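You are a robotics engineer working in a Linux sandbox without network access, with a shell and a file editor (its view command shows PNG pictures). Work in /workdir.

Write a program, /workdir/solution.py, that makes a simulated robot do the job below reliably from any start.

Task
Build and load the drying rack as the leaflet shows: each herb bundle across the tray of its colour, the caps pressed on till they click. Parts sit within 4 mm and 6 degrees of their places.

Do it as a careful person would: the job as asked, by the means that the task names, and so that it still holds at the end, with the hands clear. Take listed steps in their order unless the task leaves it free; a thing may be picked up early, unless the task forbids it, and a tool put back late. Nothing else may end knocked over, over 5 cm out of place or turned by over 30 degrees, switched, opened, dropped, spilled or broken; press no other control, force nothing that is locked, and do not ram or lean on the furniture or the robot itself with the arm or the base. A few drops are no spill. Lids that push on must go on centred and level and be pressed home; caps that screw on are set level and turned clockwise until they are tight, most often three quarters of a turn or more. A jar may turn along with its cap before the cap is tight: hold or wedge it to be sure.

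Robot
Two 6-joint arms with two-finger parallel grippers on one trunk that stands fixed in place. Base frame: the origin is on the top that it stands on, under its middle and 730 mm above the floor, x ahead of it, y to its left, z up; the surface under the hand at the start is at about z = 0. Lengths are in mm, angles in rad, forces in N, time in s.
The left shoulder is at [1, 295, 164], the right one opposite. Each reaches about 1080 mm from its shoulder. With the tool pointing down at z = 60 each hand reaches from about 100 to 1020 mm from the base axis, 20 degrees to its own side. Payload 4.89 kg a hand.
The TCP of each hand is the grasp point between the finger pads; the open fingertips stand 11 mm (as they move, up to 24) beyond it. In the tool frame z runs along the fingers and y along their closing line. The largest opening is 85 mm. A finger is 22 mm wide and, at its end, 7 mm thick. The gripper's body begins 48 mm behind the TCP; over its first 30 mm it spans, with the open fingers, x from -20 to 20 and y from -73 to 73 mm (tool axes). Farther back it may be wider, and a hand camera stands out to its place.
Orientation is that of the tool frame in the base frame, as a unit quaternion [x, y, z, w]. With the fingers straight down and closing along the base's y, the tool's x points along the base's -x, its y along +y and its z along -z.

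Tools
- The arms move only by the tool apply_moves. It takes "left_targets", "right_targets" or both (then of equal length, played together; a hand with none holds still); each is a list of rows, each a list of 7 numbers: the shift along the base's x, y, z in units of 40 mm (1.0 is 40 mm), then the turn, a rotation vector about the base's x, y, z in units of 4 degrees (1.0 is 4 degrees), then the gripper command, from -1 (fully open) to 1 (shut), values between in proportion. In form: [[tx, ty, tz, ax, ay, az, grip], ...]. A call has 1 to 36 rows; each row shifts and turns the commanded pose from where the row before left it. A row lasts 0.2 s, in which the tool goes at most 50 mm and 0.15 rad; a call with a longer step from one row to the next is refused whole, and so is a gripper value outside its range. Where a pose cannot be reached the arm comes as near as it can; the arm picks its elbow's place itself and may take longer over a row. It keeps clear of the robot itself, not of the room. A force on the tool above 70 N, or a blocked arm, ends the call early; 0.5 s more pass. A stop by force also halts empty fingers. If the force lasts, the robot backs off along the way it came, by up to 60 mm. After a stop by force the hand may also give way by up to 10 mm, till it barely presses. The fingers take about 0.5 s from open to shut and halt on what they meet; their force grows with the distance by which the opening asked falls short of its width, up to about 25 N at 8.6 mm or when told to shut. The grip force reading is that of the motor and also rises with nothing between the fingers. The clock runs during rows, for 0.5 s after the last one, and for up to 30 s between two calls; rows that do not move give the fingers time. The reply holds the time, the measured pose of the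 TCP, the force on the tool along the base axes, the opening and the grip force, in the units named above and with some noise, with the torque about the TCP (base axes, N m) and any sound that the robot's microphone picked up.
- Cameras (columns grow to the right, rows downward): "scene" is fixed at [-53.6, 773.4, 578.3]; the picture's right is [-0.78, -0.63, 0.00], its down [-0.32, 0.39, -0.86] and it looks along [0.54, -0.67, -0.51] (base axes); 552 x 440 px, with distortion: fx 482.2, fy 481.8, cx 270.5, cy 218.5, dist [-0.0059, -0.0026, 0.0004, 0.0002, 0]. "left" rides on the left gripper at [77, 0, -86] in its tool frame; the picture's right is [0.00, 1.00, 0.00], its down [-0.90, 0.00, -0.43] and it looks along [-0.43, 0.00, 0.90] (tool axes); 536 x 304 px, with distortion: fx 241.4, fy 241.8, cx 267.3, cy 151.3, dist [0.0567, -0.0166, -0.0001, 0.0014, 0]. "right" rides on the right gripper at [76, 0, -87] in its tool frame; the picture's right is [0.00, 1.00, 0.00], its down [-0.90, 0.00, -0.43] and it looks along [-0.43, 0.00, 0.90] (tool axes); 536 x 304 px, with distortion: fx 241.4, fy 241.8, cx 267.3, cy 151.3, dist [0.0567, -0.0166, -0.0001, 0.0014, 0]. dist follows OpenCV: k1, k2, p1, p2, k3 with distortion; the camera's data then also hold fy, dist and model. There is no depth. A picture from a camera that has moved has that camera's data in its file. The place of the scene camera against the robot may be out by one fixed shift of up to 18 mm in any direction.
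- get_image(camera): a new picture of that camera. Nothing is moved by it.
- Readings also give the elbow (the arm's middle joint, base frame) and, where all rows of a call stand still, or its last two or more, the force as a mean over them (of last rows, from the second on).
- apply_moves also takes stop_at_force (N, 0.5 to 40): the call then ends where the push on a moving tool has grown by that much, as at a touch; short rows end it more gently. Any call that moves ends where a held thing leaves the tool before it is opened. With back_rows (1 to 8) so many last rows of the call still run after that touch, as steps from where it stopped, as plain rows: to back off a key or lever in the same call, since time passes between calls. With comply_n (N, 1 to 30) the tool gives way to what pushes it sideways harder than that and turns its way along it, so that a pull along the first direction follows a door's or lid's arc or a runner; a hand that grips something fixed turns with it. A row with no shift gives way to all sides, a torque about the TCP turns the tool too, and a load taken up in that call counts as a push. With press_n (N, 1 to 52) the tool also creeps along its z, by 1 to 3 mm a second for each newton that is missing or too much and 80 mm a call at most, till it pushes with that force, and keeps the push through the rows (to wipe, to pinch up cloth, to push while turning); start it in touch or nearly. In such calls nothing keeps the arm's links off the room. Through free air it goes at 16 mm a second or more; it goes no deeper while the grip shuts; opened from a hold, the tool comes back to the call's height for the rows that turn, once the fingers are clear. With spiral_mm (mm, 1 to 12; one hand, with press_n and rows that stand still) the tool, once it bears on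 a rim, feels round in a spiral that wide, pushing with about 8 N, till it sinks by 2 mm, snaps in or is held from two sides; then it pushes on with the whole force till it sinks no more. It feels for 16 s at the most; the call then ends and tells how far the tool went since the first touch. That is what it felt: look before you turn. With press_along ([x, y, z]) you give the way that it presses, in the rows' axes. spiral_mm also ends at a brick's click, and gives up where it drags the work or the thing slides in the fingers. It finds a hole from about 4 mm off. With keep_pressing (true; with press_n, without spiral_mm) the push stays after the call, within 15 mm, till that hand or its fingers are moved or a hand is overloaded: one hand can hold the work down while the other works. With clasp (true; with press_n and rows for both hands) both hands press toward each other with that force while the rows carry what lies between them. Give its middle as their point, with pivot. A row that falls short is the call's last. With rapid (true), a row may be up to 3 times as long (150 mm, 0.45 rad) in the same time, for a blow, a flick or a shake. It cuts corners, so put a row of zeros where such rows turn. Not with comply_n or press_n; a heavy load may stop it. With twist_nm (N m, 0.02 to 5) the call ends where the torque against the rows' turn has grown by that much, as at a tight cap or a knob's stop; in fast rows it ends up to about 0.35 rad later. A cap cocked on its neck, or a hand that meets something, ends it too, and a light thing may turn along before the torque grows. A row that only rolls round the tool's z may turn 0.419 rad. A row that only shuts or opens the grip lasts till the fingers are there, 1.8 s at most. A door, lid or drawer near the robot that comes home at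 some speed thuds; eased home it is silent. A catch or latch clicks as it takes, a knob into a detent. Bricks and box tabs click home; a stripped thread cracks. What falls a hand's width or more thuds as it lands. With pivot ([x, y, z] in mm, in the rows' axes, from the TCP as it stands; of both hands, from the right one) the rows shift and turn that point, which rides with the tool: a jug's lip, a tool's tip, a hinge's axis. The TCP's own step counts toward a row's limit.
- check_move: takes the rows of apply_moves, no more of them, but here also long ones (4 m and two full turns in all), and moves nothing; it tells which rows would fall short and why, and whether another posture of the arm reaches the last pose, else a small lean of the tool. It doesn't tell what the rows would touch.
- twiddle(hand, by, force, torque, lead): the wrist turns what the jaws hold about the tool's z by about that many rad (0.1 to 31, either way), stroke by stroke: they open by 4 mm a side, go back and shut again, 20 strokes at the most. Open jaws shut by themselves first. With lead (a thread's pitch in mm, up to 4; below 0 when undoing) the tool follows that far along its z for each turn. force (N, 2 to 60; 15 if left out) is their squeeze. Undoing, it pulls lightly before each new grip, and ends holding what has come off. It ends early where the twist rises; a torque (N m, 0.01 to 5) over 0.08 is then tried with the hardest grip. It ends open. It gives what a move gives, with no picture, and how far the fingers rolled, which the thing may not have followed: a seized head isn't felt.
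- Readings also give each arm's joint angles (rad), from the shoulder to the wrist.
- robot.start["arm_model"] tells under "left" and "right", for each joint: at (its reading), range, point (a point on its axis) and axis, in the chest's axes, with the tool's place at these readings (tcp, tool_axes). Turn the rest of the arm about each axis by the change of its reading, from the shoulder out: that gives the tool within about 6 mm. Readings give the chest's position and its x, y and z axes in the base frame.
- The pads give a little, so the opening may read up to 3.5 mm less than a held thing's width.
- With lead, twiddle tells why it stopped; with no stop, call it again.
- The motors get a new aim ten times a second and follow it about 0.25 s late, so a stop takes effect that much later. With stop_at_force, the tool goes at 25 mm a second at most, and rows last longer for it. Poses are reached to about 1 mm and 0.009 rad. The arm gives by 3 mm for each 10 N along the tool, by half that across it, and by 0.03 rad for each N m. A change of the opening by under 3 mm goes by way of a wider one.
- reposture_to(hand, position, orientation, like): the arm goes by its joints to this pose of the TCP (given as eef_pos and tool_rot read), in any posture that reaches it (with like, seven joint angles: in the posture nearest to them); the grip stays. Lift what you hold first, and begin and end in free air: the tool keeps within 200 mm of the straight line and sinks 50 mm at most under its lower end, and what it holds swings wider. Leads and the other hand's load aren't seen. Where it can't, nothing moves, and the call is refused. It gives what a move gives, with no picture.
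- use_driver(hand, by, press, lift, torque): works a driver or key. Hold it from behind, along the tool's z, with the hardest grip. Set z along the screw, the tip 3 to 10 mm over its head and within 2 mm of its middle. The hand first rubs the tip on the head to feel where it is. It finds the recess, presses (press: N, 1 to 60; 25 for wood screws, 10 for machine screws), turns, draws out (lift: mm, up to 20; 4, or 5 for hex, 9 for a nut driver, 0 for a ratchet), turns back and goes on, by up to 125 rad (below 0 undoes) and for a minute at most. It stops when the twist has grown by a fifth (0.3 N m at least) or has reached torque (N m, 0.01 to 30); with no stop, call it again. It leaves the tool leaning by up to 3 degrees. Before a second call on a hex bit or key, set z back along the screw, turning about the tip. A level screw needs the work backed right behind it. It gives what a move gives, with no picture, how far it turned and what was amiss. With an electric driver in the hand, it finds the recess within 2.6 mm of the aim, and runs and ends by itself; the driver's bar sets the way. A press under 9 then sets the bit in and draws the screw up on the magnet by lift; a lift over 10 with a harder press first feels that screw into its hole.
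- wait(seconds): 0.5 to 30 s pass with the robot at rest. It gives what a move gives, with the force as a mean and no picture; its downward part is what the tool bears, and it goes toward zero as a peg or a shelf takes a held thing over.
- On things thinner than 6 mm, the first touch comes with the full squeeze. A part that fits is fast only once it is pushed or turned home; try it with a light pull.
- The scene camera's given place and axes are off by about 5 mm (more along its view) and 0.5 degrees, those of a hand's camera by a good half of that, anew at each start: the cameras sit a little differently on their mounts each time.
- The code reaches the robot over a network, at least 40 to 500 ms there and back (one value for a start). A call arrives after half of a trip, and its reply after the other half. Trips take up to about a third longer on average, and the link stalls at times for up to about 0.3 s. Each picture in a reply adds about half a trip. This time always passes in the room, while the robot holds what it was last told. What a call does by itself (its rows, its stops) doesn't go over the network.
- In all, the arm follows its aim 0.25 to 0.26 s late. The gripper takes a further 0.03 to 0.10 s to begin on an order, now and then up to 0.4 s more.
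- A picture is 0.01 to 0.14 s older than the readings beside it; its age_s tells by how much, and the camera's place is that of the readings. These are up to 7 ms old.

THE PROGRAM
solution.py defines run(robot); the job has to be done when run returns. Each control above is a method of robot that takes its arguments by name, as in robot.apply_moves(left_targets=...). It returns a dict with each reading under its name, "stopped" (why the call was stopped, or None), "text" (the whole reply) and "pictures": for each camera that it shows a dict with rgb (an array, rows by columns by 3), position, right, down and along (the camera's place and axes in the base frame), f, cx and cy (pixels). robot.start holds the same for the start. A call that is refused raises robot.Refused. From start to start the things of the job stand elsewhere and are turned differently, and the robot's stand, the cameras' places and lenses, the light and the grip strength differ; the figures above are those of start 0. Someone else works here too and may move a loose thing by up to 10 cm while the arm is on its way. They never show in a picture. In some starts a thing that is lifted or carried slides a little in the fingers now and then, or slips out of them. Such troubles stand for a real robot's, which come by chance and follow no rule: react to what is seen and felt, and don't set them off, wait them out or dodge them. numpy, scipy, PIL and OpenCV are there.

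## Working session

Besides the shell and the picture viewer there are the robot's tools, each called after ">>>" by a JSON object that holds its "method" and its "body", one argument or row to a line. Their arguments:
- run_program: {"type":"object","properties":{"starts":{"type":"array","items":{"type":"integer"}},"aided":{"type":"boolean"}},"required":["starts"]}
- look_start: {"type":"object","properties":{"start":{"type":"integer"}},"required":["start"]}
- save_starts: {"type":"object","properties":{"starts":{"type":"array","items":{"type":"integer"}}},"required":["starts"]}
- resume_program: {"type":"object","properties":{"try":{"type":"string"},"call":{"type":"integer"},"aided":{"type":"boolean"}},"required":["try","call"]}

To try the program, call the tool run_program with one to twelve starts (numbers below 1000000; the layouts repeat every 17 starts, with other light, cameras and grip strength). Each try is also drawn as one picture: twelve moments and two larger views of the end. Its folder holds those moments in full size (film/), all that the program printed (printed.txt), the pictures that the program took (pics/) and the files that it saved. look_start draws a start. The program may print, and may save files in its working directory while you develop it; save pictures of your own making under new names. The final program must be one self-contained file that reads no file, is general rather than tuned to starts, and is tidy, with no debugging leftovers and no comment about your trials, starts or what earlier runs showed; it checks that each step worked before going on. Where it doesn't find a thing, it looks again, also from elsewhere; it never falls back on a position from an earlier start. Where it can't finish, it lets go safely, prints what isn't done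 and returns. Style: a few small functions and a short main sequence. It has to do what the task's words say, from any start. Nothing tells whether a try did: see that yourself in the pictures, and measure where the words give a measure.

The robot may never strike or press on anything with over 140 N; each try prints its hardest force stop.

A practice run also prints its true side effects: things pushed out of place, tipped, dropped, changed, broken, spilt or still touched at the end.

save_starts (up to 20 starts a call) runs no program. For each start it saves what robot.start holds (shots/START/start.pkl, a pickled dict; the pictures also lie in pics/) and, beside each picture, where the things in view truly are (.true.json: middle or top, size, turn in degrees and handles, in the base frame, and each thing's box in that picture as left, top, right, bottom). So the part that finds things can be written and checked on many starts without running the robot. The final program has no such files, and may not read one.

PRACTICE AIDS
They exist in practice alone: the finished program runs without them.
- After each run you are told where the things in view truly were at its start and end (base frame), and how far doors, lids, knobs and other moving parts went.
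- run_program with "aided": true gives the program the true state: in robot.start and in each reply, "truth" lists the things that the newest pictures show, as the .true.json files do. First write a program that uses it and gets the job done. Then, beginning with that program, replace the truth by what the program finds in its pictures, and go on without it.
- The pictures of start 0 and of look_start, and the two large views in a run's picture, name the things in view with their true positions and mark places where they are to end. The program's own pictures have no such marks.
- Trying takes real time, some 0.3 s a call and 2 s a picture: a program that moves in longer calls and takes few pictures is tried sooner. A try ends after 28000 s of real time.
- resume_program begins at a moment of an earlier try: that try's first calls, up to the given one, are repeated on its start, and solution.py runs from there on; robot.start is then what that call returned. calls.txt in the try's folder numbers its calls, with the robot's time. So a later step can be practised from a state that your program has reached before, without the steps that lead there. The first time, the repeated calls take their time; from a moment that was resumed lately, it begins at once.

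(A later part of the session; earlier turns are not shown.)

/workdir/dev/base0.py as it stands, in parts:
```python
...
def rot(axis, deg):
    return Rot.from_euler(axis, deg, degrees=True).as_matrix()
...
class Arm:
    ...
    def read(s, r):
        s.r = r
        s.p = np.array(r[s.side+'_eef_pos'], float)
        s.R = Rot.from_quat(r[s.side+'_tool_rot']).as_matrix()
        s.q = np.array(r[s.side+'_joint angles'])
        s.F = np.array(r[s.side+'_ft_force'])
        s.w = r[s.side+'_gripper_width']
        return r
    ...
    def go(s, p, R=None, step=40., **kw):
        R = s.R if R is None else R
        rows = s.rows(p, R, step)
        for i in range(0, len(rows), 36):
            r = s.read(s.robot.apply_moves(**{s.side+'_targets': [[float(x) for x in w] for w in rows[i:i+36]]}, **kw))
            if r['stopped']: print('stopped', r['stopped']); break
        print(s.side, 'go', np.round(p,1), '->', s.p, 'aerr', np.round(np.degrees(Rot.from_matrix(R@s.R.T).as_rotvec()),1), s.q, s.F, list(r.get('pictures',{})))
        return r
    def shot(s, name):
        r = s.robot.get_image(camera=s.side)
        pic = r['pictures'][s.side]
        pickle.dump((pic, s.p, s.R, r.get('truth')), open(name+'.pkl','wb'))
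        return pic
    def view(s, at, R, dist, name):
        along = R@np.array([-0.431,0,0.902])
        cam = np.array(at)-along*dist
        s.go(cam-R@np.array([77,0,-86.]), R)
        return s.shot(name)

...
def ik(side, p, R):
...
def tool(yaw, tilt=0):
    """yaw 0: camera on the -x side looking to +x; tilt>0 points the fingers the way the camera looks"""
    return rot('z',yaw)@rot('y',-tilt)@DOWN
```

View /tmp/a.png

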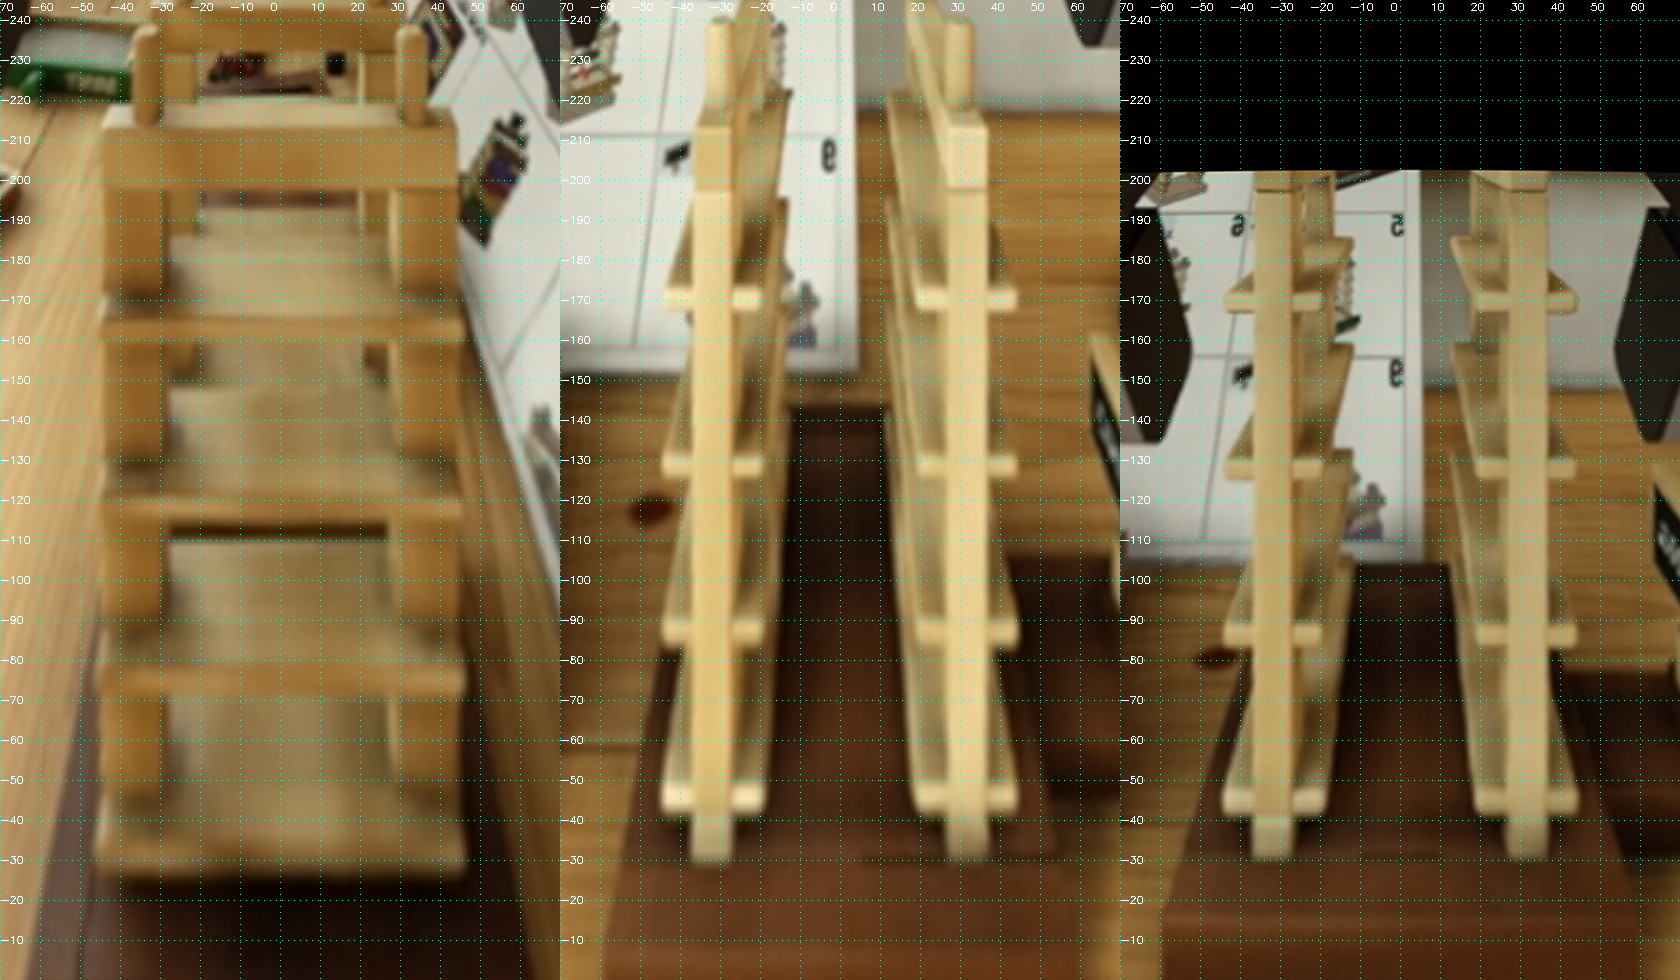

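View /tmp/b.png

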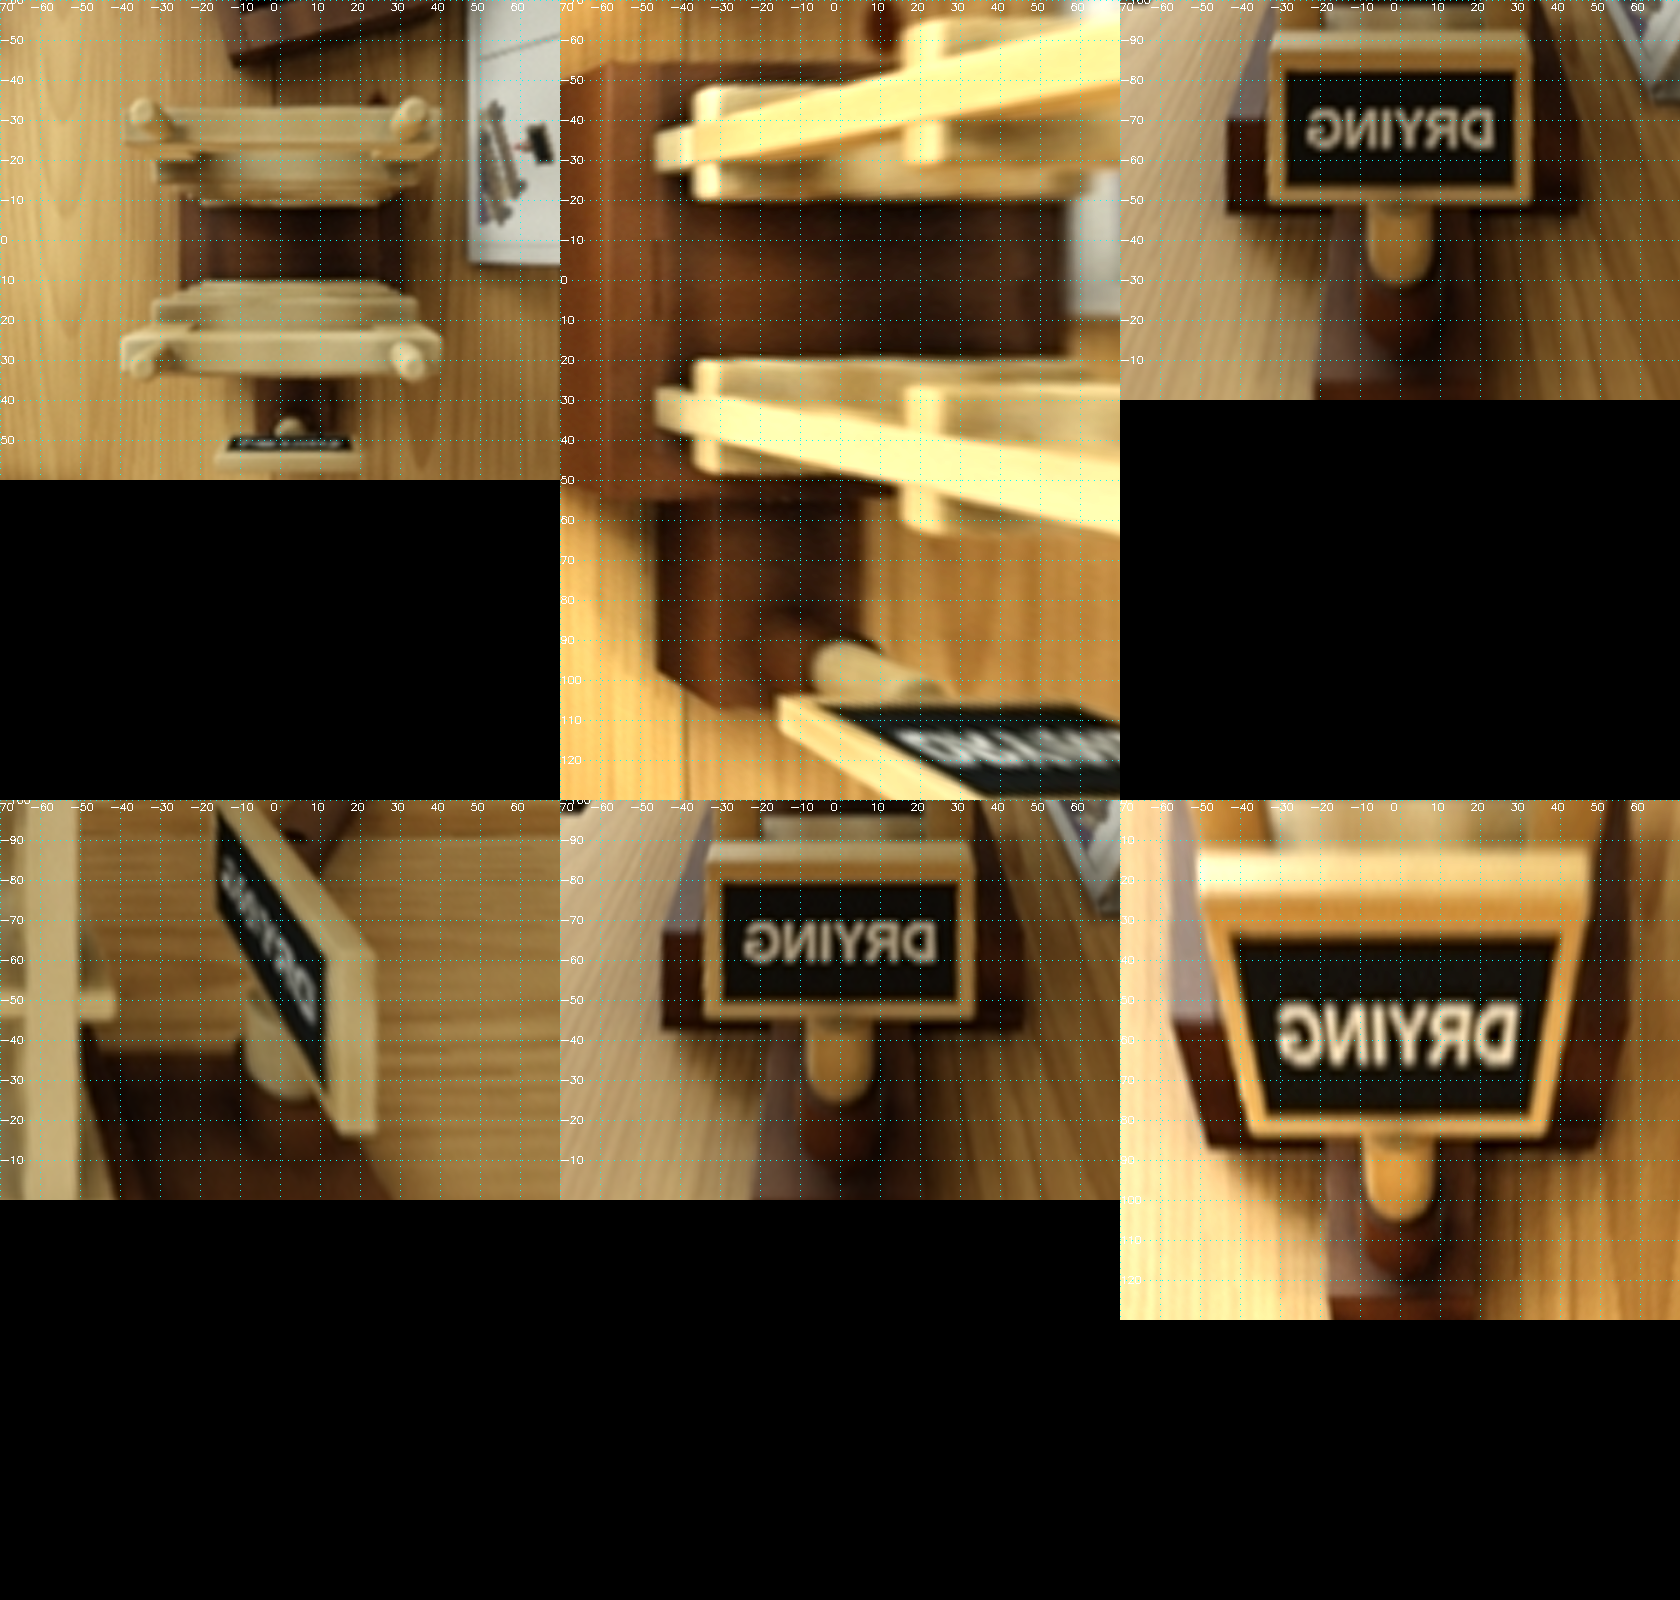

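```bash
cd /workdir; cat dev/base0.py > solution.py; cat >> solution.py <<'EOF'

def run(robot):
    L = Arm(robot,'left'); Rr = Arm(robot,'right')
    np.set_printoptions(precision=2,suppress=True)
    def mv(A,d,a=(0,0,0),n=1,**kw):
        p0,R0=A.p,A.R
        r=A.read(robot.apply_moves(**{A.side+'_targets':[[*[x/40/n for x in d],*[x/4/n for x in a],A.grip]]*n},**kw))
        print('mv',d,a,'->',A.p-p0,np.degrees(Rot.from_matrix(A.R@R0.T).as_rotvec()),A.F,r['stopped'],r['clock'])
        return r
    def wait(A,t=.5):
        p0=A.p; r=A.read(robot.wait(seconds=t)); print('wait',A.p-p0,A.F,r[A.side+'_wrist_torque'],A.w,r[A.side+'_grip_force'],r['clock']); return r
    def grip(A,w):
        A.grip=1-2*w/85; r=mv(A,(0,0,0)); print('grip',w,A.w,r[A.side+'_grip_force'])
    A=Rr
    A.go([420,-150,300]); wait(A); wait(A)
    for d in [(.5,0,0)]*3+[(-.5,0,0)]*4+[(0,.5,0)]*3+[(0,-.5,0)]*4+[(0,0,-2)]*3+[(0,0,2)]*3: mv(A,d)
    for a in [(.2,0,0)]*3+[(-.2,0,0)]*4: mv(A,(0,0,0),a)
    wait(A); wait(A,1); wait(A,2)
    for w in (60,40,21,10,0): grip(A,w); A.shot(f'r_grip{w}')
    grip(A,21.5)
    c=np.array([437,-48,0.]); u=rot('z',75)[:,0]
    g=c-u*85.5
    R=tool(-15)
    A.go(g+[0,0,70],R); A.go(g+[0,0,70],R); A.shot('r_foot_above'); wait(A)
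    A.go(g+[0,0,33],R,stop_at_force=6); A.shot('r_foot_in')
    grip(A,0); wait(A)
    A.go(g+[0,0,73],R,step=8); print(wait(A)['text']); r=robot.get_image(camera='right'); print([t for t in r['truth'] if 'foot' in t['name']])
    c2=np.array([400,-60,0.])
    A.go(g+c2-c+[0,0,73],R,step=8)
    for k in range(11):
        mv(A,(0,0,0),(0,0,-15),4,pivot=[float(x) for x in (c2-A.p)*[1,1,0]])
    wait(A); r=robot.get_image(camera='right'); print([t for t in r['truth'] if 'foot' in t['name']])
    r=A.go(A.p-[0,0,45],step=8,stop_at_force=6); print(r['text'])
    grip(A,21.5); A.go(A.p+[0,0,60]); A.shot('r_after')
EOF
```

```text
(no output)
```

>>> {"method": "run_program", "body": {
  "starts": [0],
  "aided": true
}}

```text
start 0: the program ran to its end; ended at 78 s after 73 calls; force stops 0; side effects: none; picture: runs/005_start0/film.png
truly, at the start (base frame, mm): rack foot middle [437.0, -48.0, 16.0], turned 75.0 degrees; ladder side middle [438.0, 187.0, 121.0], turned -90.0 degrees; top rail middle [377.0, 424.0, 6.0], turned -94.0 degrees; ladder side middle [438.0, 123.0, 121.0], turned -90.0 degrees; top rail middle [619.0, 373.0, 6.0], turned -136.0 degrees; green drying tray middle [256.0, -213.0, 12.0], turned -171.0 degrees; mint bundle middle [454.0, -323.0, 9.0], turned 164.0 degrees; yellow drying tray middle [250.0, 349.0, 12.0], turned -171.0 degrees; chamomile bundle middle [628.0, -336.0, 9.0], turned 23.0 degrees; red drying tray middle [258.0, -484.0, 12.0], turned 48.0 degrees; rose bundle middle [410.0, -223.0, 9.0], turned 111.0 degrees; purple drying tray middle [197.0, -36.0, 12.0], turned -158.0 degrees; lavender bundle middle [565.0, -459.0, 9.0], turned -166.0 degrees; drying sign middle [438.0, 253.0, 54.0], turned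 0.0 degrees; dowel cap middle [479.0, -263.0, 9.0], turned -155.0 degrees; dowel cap middle [326.0, -99.0, 9.0], turned -72.0 degrees
truly, at the end (base frame, mm): rack foot middle [404.0, -63.0, 16.0], turned -45.0 degrees; ladder side middle [438.0, 187.0, 121.0], turned -90.0 degrees; top rail middle [377.0, 424.0, 6.0], turned -94.0 degrees; ladder side middle [438.0, 123.0, 121.0], turned -90.0 degrees; top rail middle [619.0, 373.0, 6.0], turned -136.0 degrees; green drying tray middle [256.0, -213.0, 12.0], turned -171.0 degrees; mint bundle middle [454.0, -323.0, 9.0], turned 164.0 degrees; yellow drying tray middle [250.0, 349.0, 12.0], turned -171.0 degrees; chamomile bundle middle [628.0, -336.0, 9.0], turned 23.0 degrees; red drying tray middle [258.0, -484.0, 12.0], turned 48.0 degrees; rose bundle middle [410.0, -223.0, 9.0], turned 111.0 degrees; purple drying tray middle [197.0, -36.0, 12.0], turned -158.0 degrees; drying sign middle [438.0, 253.0, 54.0], turned 0.0 degrees; dowel cap middle [479.0, -263.0, 9.0], turned -155.0 degrees; dowel cap middle [325.0, -99.0, 9.0], turned -72.0 degrees; dowel cap middle [488.0, -205.0, 9.0], turned 74.0 degrees
v (0, 0, 0) (0, 0, -15) -> [-12.7  16.6  -0.2] [ -0.03   0.05 -14.97] [-0.6  0.4 -2.7] None 61.2
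mv (0, 0, 0) (0, 0, -15) -> [-8.  20.7  0.1] [ -0.12   0.11 -15.11] [ 0.6  0.4 -3. ] None 62.8
mv (0, 0, 0) (0, 0, -15) -> [-2.9 21.8  0.5] [ -0.26  -0.07 -15.12] [ 0.6  0.4 -2.6] None 64.5
mv (0, 0, 0) (0, 0, -15) -> [ 2.9 19.8 -0.2] [  0.15  -0.31 -14.63] [ 0.9  0.2 -3.9] None 66.0
mv (0, 0, 0) (0, 0, -15) -> [ 8.5 20.   0.2] [ -0.03   0.12 -15.3 ] [-0.4 -1.2 -2.4] None 67.5
mv (0, 0, 0) (0, 0, -15) -> [13.2 17.8 -0.2] [ -0.19   0.15 -14.21] [ 1.4  0.8 -3.5] None 69.2
mv (0, 0, 0) (0, 0, -15) -> [-0.1  0.   0. ] [0. 0. 0.] [-0.3  0.3 -2.7] None 70.1
mv (0, 0, 0) (0, 0, -15) -> [ 1.2 -0.1 -0.3] [ 0.36  0.03 -0.41] [-0.8  0.9 -2.5] None 71.2
mv (0, 0, 0) (0, 0, -15) -> [ 0.5 -0.9  0.4] [0. 0. 0.] [-1.  -0.2 -2.1] None 72.1
wait [ 0.1  0.  -0.1] [-0.5 -0.7 -1.9] [-0.02, 0.01, -0.04] 18.3 24.8 73.3
[{'name': 'rack foot', 'centre': [401.0, -61.0, 27.0], 'size': [190.0, 116.0, 32.0], 'yaw': -45.0, 'tilt': 7, 'foot_top_z': [0.0, 55.0]}]
stopped stopped in row 4 (right hand): the force on the tool changed by as much as was asked; the commanded pose now lies on the row's line, as far along as the tool got
right go [342.2  -2.4  28.6] -> [343.2  -2.4  53. ] aerr [0.1 0.  0.1] [0.71 0.27 0.   2.1  2.37 1.57 3.06] [-0.4  0.6 -2.7] []
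clock: 75.5
left_eef_pos: [559.7, 37.8, 329.3]
left_tool_rot: [0.0, 1.0, 0.0, 0.0]
left_ft_force: [0.3, 0.2, -0.3]
left_wrist_torque: [-0.01, 0.04, -0.02]
left_gripper_width: 84.9
left_grip_force: 0.1
left_joint angles: [0.438, 0.293, 0.0, 1.278, 1.569, 1.571, 0.438]
left_elbow: [167.9, 360.1, 570.3]
right_eef_pos: [343.2, -2.4, 53.0]
right_tool_rot: [0.924, 0.383, 0.001, -0.001]
right_ft_force: [-0.4, 0.6, -2.7]
right_wrist_torque: [-0.02, 0.06, -0.07]
right_gripper_width: 18.3
right_grip_force: 24.9
right_joint angles: [0.707, 0.265, 0.0, 2.101, 2.37, 1.571, 3.061]
right_elbow: [139.7, -344.4, 576.1]
right joints allow a turn about the tool's z of: [0.0, -6.109]
chest position: [0.1, -0.1, 164.0]
chest axes: [[1.0, 0.0, 0.0], [0.0, 1.0, 0.0], [0.0, 0.0, 1.0]]
stopped in row 4 (right hand): the force on the tool changed by as much as was asked; the commanded pose now lies on the row's line, as far along as the tool got
mv (0, 0, 0) (0, 0, 0) -> [0.  0.  0.1] [0.42 0.18 0.  ] [0.7 0.8 0.7] None 77.0
grip 21.5 21.7 0.1
right go [343.2  -2.4 113.1] -> [342.7  -0.9 113.4] aerr [0. 0. 0.] [0.7  0.16 0.   2.03 2.2  1.56 3.06] [ 0.  -0.5  0.2] []
```

```bash
cd /workdir; cat runs/005_start0/printed.txt | cut -c1-260 | grep -v -E "^(left_|chest)"
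```

```text
right go [ 420 -150  300] -> [ 420.1 -146.   299.1] aerr [0.1 0.  0. ] [ 0.35 -0.13  0.    1.82  1.68  1.57  0.35] [0.4 0.1 0.3] []
wait [ 0.3 -0.4  0. ] [-0.2 -0.1 -0.2] [0.04, -0.03, 0.0] 85.0 0.0 3.8
wait [0. 0. 0.] [0.5 0.  0.2] [-0.05, 0.0, -0.01] 85.0 0.0 5.0
mv (0.5, 0, 0) (0, 0, 0) -> [-0.1 -1.5 -0.2] [0. 0. 0.] [ 0.1  0.5 -0.1] None 5.9
mv (0.5, 0, 0) (0, 0, 0) -> [ 0.5 -0.6  0.1] [0. 0. 0.] [-0.5 -0.1  0.6] None 6.8
mv (0.5, 0, 0) (0, 0, 0) -> [ 0.8 -0.8 -0.2] [0. 0. 0.] [ 0.4  0.  -0.3] None 7.7
mv (-0.5, 0, 0) (0, 0, 0) -> [-0.8  1.  -0.1] [0. 0. 0.] [-0.4  0.7 -0.8] None 8.6
mv (-0.5, 0, 0) (0, 0, 0) -> [ 0.1 -0.1  0. ] [0. 0. 0.] [-0.5 -0.2  0.4] None 9.5
mv (-0.5, 0, 0) (0, 0, 0) -> [-0.8 -0.9  1.1] [0. 0. 0.] [-0.7 -0.3 -0.4] None 10.4
mv (-0.5, 0, 0) (0, 0, 0) -> [-0.9 -0.5  0.1] [0. 0. 0.] [ 0.1 -0.2  0.5] None 11.4
mv (0, 0.5, 0) (0, 0, 0) -> [ 0.9  0.5 -0.2] [0. 0. 0.] [-0.3  0.6  0.3] None 12.3
mv (0, 0.5, 0) (0, 0, 0) -> [-1.4  0.3  0.1] [0. 0. 0.] [-0.5 -0.3  0.3] None 13.2
mv (0, 0.5, 0) (0, 0, 0) -> [ 1.   0.7 -0.1] [0. 0. 0.] [0.8 0.4 0.4] None 14.1
mv (0, -0.5, 0) (0, 0, 0) -> [-0.9 -0.6  0.9] [0. 0. 0.] [ 0.3  0.2 -0.2] None 15.0
mv (0, -0.5, 0) (0, 0, 0) -> [ 1.3 -0.4 -0.9] [0. 0. 0.] [-0.5 -0.2  0.8] None 15.9
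mv (0, -0.5, 0) (0, 0, 0) -> [-0.5 -0.5 -0.1] [0. 0. 0.] [-0.5  0.  -0.7] None 16.8
mv (0, -0.5, 0) (0, 0, 0) -> [ 0.   0.  -0.1] [0. 0. 0.] [ 0.1  0.5 -0.3] None 17.7
mv (0, 0, -2) (0, 0, 0) -> [ 0.4 -0.6 -1.7] [0. 0. 0.] [0.1 0.  0.9] None 18.6
mv (0, 0, -2) (0, 0, 0) -> [-0.1  0.  -2. ] [0. 0. 0.] [ 0.3  0.1 -0.5] None 19.5
mv (0, 0, -2) (0, 0, 0) -> [ 0.   0.1 -2. ] [0. 0. 0.] [ 0.1  0.5 -0.7] None 20.4
mv (0, 0, 2) (0, 0, 0) -> [-0.2 -0.1  1.1] [0. 0. 0.] [ 0.  -0.2  0.3] None 21.4
mv (0, 0, 2) (0, 0, 0) -> [0.1 0.  2.1] [0. 0. 0.] [-0.9  0.5  0.5] None 22.3
mv (0, 0, 2) (0, 0, 0) -> [-0.7 -0.7  2.6] [0. 0. 0.] [-0.3  0.4  1.3] None 23.2
mv (0, 0, 0) (0.2, 0, 0) -> [ 0.   0.  -0.1] [0. 0. 0.] [-1.1  0.5 -0.8] None 24.1
mv (0, 0, 0) (0.2, 0, 0) -> [0. 0. 0.] [0. 0. 0.] [-0.2  0.2  0.5] None 25.0
mv (0, 0, 0) (0.2, 0, 0) -> [ 0.  -0.1 -0.1] [ 0.69 -0.11  0.  ] [-0.1  0.2  0.4] None 25.9
mv (0, 0, 0) (-0.2, 0, 0) -> [-0.9 -0.4  1. ] [0. 0. 0.] [ 0.1 -0.1 -0.4] None 26.8
mv (0, 0, 0) (-0.2, 0, 0) -> [0.8 0.8 0.1] [-0.69  0.11  0.  ] [-0.2 -0.2  0.8] None 27.7
mv (0, 0, 0) (-0.2, 0, 0) -> [-0.6 -0.8 -0.1] [0. 0. 0.] [ 0.4 -0.5  0.1] None 28.6
mv (0, 0, 0) (-0.2, 0, 0) -> [0. 0. 0.] [0. 0. 0.] [ 0.1 -0.2  0. ] None 29.5
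wait [0. 0. 0.] [-0.2 -0.7  0.2] [0.04, 0.01, 0.0] 85.0 0.1 30.7
wait [0. 0. 0.] [-0.2 -0.9  0.5] [0.03, -0.02, 0.01] 85.0 0.1 32.4
wait [0. 0. 0.] [-0.3  0.7 -1. ] [0.02, 0.0, 0.0] 85.0 0.1 35.1
mv (0, 0, 0) (0, 0, 0) -> [0. 0. 0.] [0. 0. 0.] [ 1.  -1.1 -0.4] None 36.3
grip 60 60.0 0.1
mv (0, 0, 0) (0, 0, 0) -> [0. 0. 0.] [0. 0. 0.] [ 0.4 -0.2  1. ] None 37.7
grip 40 40.1 0.1
mv (0, 0, 0) (0, 0, 0) -> [0. 0. 0.] [0. 0. 0.] [-0.2 -0.1  0. ] None 39.1
grip 21 21.4 0.1
mv (0, 0, 0) (0, 0, 0) -> [0. 0. 0.] [0. 0. 0.] [0.5 0.  0.8] None 40.5
grip 10 10.2 0.0
mv (0, 0, 0) (0, 0, 0) -> [0. 0. 0.] [0. 0. 0.] [-0.5 -0.1 -0.5] None 41.9
grip 0 0.2 19.8
mv (0, 0, 0) (0, 0, 0) -> [0. 0. 0.] [0. 0. 0.] [-0.2 -0.1 -0.4] None 43.3
grip 21.5 22.2 0.0
right go [ 414.9 -130.6   70. ] -> [ 415.2 -130.    69.4] aerr [ 0.1 -0.   0.1] [0.39 0.14 0.   2.21 2.34 1.57 0.65] [-0.9 -0.9 -0.8] []
right go [ 414.9 -130.6   70. ] -> [ 416.1 -131.3   69.2] aerr [ 0.   0.1 -0.1] [0.39 0.14 0.   2.21 2.34 1.57 0.65] [ 0.5  0.2 -0.3] []
wait [ 0.   0.  -0.1] [ 0.9  0.5 -0.5] [0.03, 0.02, -0.04] 22.2 0.0 47.7
stopped stopped in row 1 (right hand): the force on the tool changed by as much as was asked; the commanded pose now lies on the row's line, as far along as the tool got
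right go [ 414.9 -130.6   33. ] -> [ 415.9 -131.5   50.2] aerr [ 0.   0.  -0.1] [0.38 0.18 0.   2.23 2.4  1.57 0.65] [0.  0.5 0.3] []
mv (0, 0, 0) (0, 0, 0) -> [0.  0.1 0.1] [-0.01 -0.11  0.11] [-0.3  1.3  0.2] None 50.9
grip 0 18.3 24.3
wait [-0.1  0.   0. ] [-1.   0.4  4.1] [-0.01, 0.17, 0.17] 18.3 25.0 52.1
right go [ 414.9 -130.6   73. ] -> [ 414.5 -129.3   73. ] aerr [ 0.3 -0.2 -0.1] [0.39 0.13 0.   2.2  2.33 1.58 0.65] [ 0.5  1.  -4.4] []
wait [-0.1 -0.1 -0.1] [-0.2 -0.9 -4. ] [-0.24, 0.01, 0.02] 18.3 24.6 54.6
clock: 54.6
right_eef_pos: [414.4, -129.4, 72.9]
right_tool_rot: [0.13, 0.992, -0.002, 0.0]
right_ft_force: [-0.2, -0.9, -4.0]
right_mean force: [-0.31, -0.2, -3.74]
right_wrist_torque: [-0.24, 0.01, 0.02]
right_gripper_width: 18.3
right_grip_force: 24.6
right_joint angles: [0.391, 0.129, 0.0, 2.203, 2.33, 1.574, 0.653]
right_elbow: [108.9, -394.8, 586.1]
[{'name': 'rack foot', 'centre': [436.0, -49.0, 27.0], 'size': [190.0, 116.0, 32.0], 'yaw': 75.0, 'tilt': 7, 'foot_top_z': [0.0, 55.0]}]
right go [ 377.9 -142.6   73. ] -> [ 377.3 -142.2   73.4] aerr [-0.2 -0.1  0.2] [0.39 0.04 0.   2.3  2.34 1.57 0.66] [ 0.9 -0.7 -2.3] []
mv (0, 0, 0) (0, 0, -15) -> [-21.2   9.5  -0.8] [ -0.02  -0.08 -14.95] [-0.8 -0.8 -3. ] None 58.2
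mv (0, 0, 0) (0, 0, -15) -> [-16.6  14.6   0.8] [  0.1    0.36 -15.  ] [ 0.6  1.1 -2.7] None 59.7
mv (0, 0, 0) (0, 0, -15) -> [-12.7  16.6  -0.2] [ -0.03   0.05 -14.97] [-0.6  0.4 -2.7] None 61.2
mv (0, 0, 0) (0, 0, -15) -> [-8.  20.7  0.1] [ -0.12   0.11 -15.11] [ 0.6  0.4 -3. ] None 62.8
mv (0, 0, 0) (0, 0, -15) -> [-2.9 21.8  0.5] [ -0.26  -0.07 -15.12] [ 0.6  0.4 -2.6] None 64.5
mv (0, 0, 0) (0, 0, -15) -> [ 2.9 19.8 -0.2] [  0.15  -0.31 -14.63] [ 0.9  0.2 -3.9] None 66.0
mv (0, 0, 0) (0, 0, -15) -> [ 8.5 20.   0.2] [ -0.03   0.12 -15.3 ] [-0.4 -1.2 -2.4] None 67.5
mv (0, 0, 0) (0, 0, -15) -> [13.2 17.8 -0.2] [ -0.19   0.15 -14.21] [ 1.4  0.8 -3.5] None 69.2
mv (0, 0, 0) (0, 0, -15) -> [-0.1  0.   0. ] [0. 0. 0.] [-0.3  0.3 -2.7] None 70.1
mv (0, 0, 0) (0, 0, -15) -> [ 1.2 -0.1 -0.3] [ 0.36  0.03 -0.41] [-0.8  0.9 -2.5] None 71.2
mv (0, 0, 0) (0, 0, -15) -> [ 0.5 -0.9  0.4] [0. 0. 0.] [-1.  -0.2 -2.1] None 72.1
wait [ 0.1  0.  -0.1] [-0.5 -0.7 -1.9] [-0.02, 0.01, -0.04] 18.3 24.8 73.3
[{'name': 'rack foot', 'centre': [401.0, -61.0, 27.0], 'size': [190.0, 116.0, 32.0], 'yaw': -45.0, 'tilt': 7, 'foot_top_z': [0.0, 55.0]}]
stopped stopped in row 4 (right hand): the force on the tool changed by as much as was asked; the commanded pose now lies on the row's line, as far along as the tool got
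right go [342.2  -2.4  28.6] -> [343.2  -2.4  53. ] aerr [0.1 0.  0.1] [0.71 0.27 0.   2.1  2.37 1.57 3.06] [-0.4  0.6 -2.7] []
clock: 75.5
right_eef_pos: [343.2, -2.4, 53.0]
right_tool_rot: [0.924, 0.383, 0.001, -0.001]
right_ft_force: [-0.4, 0.6, -2.7]
right_wrist_torque: [-0.02, 0.06, -0.07]
right_gripper_width: 18.3
right_grip_force: 24.9
right_joint angles: [0.707, 0.265, 0.0, 2.101, 2.37, 1.571, 3.061]
right_elbow: [139.7, -344.4, 576.1]
right joints allow a turn about the tool's z of: [0.0, -6.109]
stopped in row 4 (right hand): the force on the tool changed by as much as was asked; the commanded pose now lies on the row's line, as far along as the tool got
mv (0, 0, 0) (0, 0, 0) -> [0.  0.  0.1] [0.42 0.18 0.  ] [0.7 0.8 0.7] None 77.0
grip 21.5 21.7 0.1
right go [343.2  -2.4 113.1] -> [342.7  -0.9 113.4] aerr [0. 0. 0.] [0.7  0.16 0.   2.03 2.2  1.56 3.06] [ 0.  -0.5  0.2] []
```

```bash
cd /workdir; cat dev/base0.py > solution.py; cat >> solution.py <<'EOF'

def run(robot):
    L = Arm(robot,'left'); Rr = Arm(robot,'right')
    np.set_printoptions(precision=3,suppress=True,linewidth=200)
    def mv(A,d,a=(0,0,0),n=1,z=0,**kw):
        r=A.read(robot.apply_moves(**{A.side+'_targets':[[*[float(x)/40/n for x in d],*[float(x)/4/n for x in a],A.grip]]*n+[[0,0,0,0,0,0,A.grip]]*z},**kw))
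        return r
    def grip(A,w):
        A.grip=1-2*w/85; r=mv(A,(0,0,0))
    A=Rr
    cp,cR=A.p.copy(),A.R.copy()
    def step(d,a=(0,0,0),n=1,z=0):
        nonlocal cp,cR
        cp=cp+d; cR=Rot.from_rotvec(np.radians(a)).as_matrix()@cR
        mv(A,d,a,n,z)
        print(d,a,'perr',(A.p-cp).round(1),'aerr',np.degrees(Rot.from_matrix(A.R@cR.T).as_rotvec()).round(2),'qerr mrad',np.delete((A.q-ik(A.side,cp,cR))*1000,2).round(1), np.delete(A.q,2))
    step((-180,260,0),n=8)
    for i in range(3): step((0,0,0))
    for d in [(.3,0,0)]*8+[(-.3,0,0)]*8+[(0,.3,0)]*8: step(d)
    for d in [(5,0,0),(-5,0,0),(0,5,0),(0,-5,0),(0,0,5),(0,0,-5),(3,3,3),(-3,-3,-3),(0,0,20),(0,0,-20),(0,0,20),(0,0,-20)]: step(d,z=2)
    for a in [(2,0,0),(-2,0,0),(0,2,0),(0,-2,0),(0,0,2),(0,0,-2),(0,0,.3),(0,0,.3),(0,0,.3)]: step((0,0,0),a,z=2)
    # look at the right gripper with the left camera
    L.go(L.p+[0,0,60])
    L.go([400,100,420],tool(-90))
    Rr.go([380,-200,300],tool(0)); Rr.shot('r_x')
    L.view([380,-200,360],tool(-90,55),260,'l_g0')
    Rr.go([380,-200,300],tool(-90)); Rr.shot('r_x1'); L.shot('l_g1'); 
    Rr.go([380,-200,300],tool(90)); Rr.shot('r_x2'); L.shot('l_g2');  grip(Rr,21); Rr.shot('r_x3'); L.shot('l_g3')
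    L.view([380,-200,300],tool(-90,55),170,'l_g4')
    grip(Rr,0); L.shot('l_g5')
    Rr.go([400,-450,350],tool(0))
    L.go([400,0,400],tool(-90)); L.go([380,0,300],tool(-179,20)); L.shot('l_pole0')
    L.go([150,100,350],tool(-110,10)); L.shot('l_pole1')
EOF
```

```text
(no output)
```

>>> {"method": "run_program", "body": {
  "starts": [0]
}}

```text
start 0: the program ran to its end; ended at 89 s after 74 calls; force stops 0; side effects: none; picture: runs/006_start0/film.png
truly, at the start (base frame, mm): rack foot middle [437.0, -48.0, 16.0], turned 75.0 degrees; ladder side middle [438.0, 187.0, 121.0], turned -90.0 degrees; top rail middle [377.0, 424.0, 6.0], turned -94.0 degrees; ladder side middle [438.0, 123.0, 121.0], turned -90.0 degrees; top rail middle [619.0, 373.0, 6.0], turned -136.0 degrees; green drying tray middle [256.0, -213.0, 12.0], turned -171.0 degrees; mint bundle middle [454.0, -323.0, 9.0], turned 164.0 degrees; yellow drying tray middle [250.0, 349.0, 12.0], turned -171.0 degrees; chamomile bundle middle [628.0, -336.0, 9.0], turned 23.0 degrees; red drying tray middle [258.0, -484.0, 12.0], turned 48.0 degrees; rose bundle middle [410.0, -223.0, 9.0], turned 111.0 degrees; purple drying tray middle [197.0, -36.0, 12.0], turned -158.0 degrees; lavender bundle middle [565.0, -459.0, 9.0], turned -166.0 degrees; drying sign middle [438.0, 253.0, 54.0], turned 0.0 degrees; dowel cap middle [479.0, -263.0, 9.0], turned -155.0 degrees; dowel cap middle [326.0, -99.0, 9.0], turned -72.0 degrees
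truly, at the end (base frame, mm): rack foot middle [437.0, -48.0, 16.0], turned 75.0 degrees; ladder side middle [438.0, 187.0, 121.0], turned -90.0 degrees; top rail middle [377.0, 424.0, 6.0], turned -94.0 degrees; ladder side middle [438.0, 123.0, 121.0], turned -90.0 degrees; top rail middle [619.0, 373.0, 6.0], turned -136.0 degrees; green drying tray middle [256.0, -213.0, 12.0], turned -171.0 degrees; mint bundle middle [454.0, -323.0, 9.0], turned 164.0 degrees; yellow drying tray middle [250.0, 349.0, 12.0], turned -171.0 degrees; chamomile bundle middle [628.0, -336.0, 9.0], turned 23.0 degrees; red drying tray middle [258.0, -484.0, 12.0], turned 48.0 degrees; rose bundle middle [410.0, -223.0, 9.0], turned 111.0 degrees; purple drying tray middle [197.0, -36.0, 12.0], turned -158.0 degrees; lavender bundle middle [565.0, -459.0, 9.0], turned -166.0 degrees; drying sign middle [438.0, 253.0, 54.0], turned 0.0 degrees; dowel cap middle [479.0, -263.0, 9.0], turned -155.0 degrees; dowel cap middle [326.0, -99.0, 9.0], turned -72.0 degrees
2 -0.164  1.744  1.545  1.562  0.262]
(0, 0, 0) (0, -2, 0) perr [0.4 0.1 0.8] aerr [0. 0. 0.] qerr mrad [-0.3 -0.1 -0.4 -0.5  0.2 -0.3] [ 0.265 -0.185  1.77   1.585  1.571  0.265]
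(0, 0, 0) (0, 0, 2) perr [1.1 0.7 0.5] aerr [ 0.   -0.   -0.17] qerr mrad [-0.3  2.9 -2.4  1.5  0.2  3.6] [ 0.265 -0.182  1.768  1.587  1.571  0.234]
(0, 0, 0) (0, 0, -2) perr [ 0.6  0.4 -0.2] aerr [-0.    0.    0.23] qerr mrad [-0.3  1.9 -0.4  1.5  0.2 -3.3] [ 0.265 -0.183  1.77   1.587  1.571  0.262]
(0, 0, 0) (0, 0, 0.3) perr [ 0.6  0.4 -0.2] aerr [ 0.   -0.   -0.07] qerr mrad [-0.3  1.9 -0.4  1.5  0.2  2. ] [ 0.265 -0.183  1.77   1.587  1.571  0.262]
(0, 0, 0) (0, 0, 0.3) perr [0.3 0.8 0.3] aerr [-0.    0.    0.09] qerr mrad [ 1.7  1.9 -0.4  1.5  0.2  0.2] [ 0.267 -0.183  1.77   1.587  1.571  0.255]
(0, 0, 0) (0, 0, 0.3) perr [0.3 0.8 0.3] aerr [ 0.   -0.   -0.21] qerr mrad [ 1.7  1.9 -0.4  1.5  0.2  5.4] [ 0.267 -0.183  1.77   1.587  1.571  0.255]
left go [559.6  37.8 389.4] -> [560.1  37.1 391.4] aerr [0.  0.1 0. ] [0.44  0.307 0.    1.1   1.408 1.571 0.44 ] [ 0.2  0.9 -0.7] []
left go [400 100 420] -> [399.8  99.6 417.2] aerr [-0.1  0.1 -0.2] [ 0.466 -0.089  0.     1.477  1.388  1.574 -1.101] [-0.4 -0.1  0.2] []
right go [ 380 -200  300] -> [ 379.1 -202.4  298.5] aerr [-0.1  0.  -0.2] [ 0.243 -0.309  0.     1.951  1.642  1.569  0.239] [0.3 0.  0.6] []
left go [380.  -58.2 416.5] -> [380.  -58.2 416.7] aerr [-0.6  0.1  0.3] [ 0.4   -0.161  0.     1.922  2.257  0.721 -0.949] [-0.8  0.5  0.6] []
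right go [ 380 -200  300] -> [ 381.6 -197.4  300.8] aerr [-0.1 -0.2  0.2] [ 0.255 -0.293  0.     1.936  1.639  1.569  1.829] [-0.6 -0.4  0.7] []
right go [ 380 -200  300] -> [ 380.9 -201.3  301.1] aerr [  -0.3    0.1 -108.6] [ 0.243 -0.302  0.     1.941  1.635  1.566  3.06 ] [ 0.  -0.3 -0.7] []
left go [ 380.  -147.   341.7] -> [ 380.3 -145.6  341.4] aerr [ 0.2  0.  -0.1] [ 0.574  0.086  0.     1.934  2.684  0.812 -0.719] [ 0.1 -0.2 -0.5] []
right go [ 400 -450  350] -> [ 400.7 -449.8  348.8] aerr [ 0.2  0.  -0.1] [-0.487 -0.426  0.     1.895  1.471  1.574 -0.489] [-0.3  0.1  0.1] []
left go [400   0 400] -> [400.2  -0.6 401.1] aerr [ 0.5 -0.2  0. ] [ 0.637  0.082  0.     1.347  1.433  1.562 -0.934] [0.7 0.6 0. ] []
left go [380   0 300] -> [377.7  -0.  299.6] aerr [ 0.1  0.3 -0.2] [ 0.574  0.176  0.     1.463  1.353  1.379 -2.576] [ 0.1 -0.5  0.2] []
left go [150 100 350] -> [150.   99.9 348.5] aerr [ 0.3 -0.  -0.1] [ 0.747 -0.548  0.     1.983  1.506  1.407 -1.166] [0.  1.3 0. ] []
```

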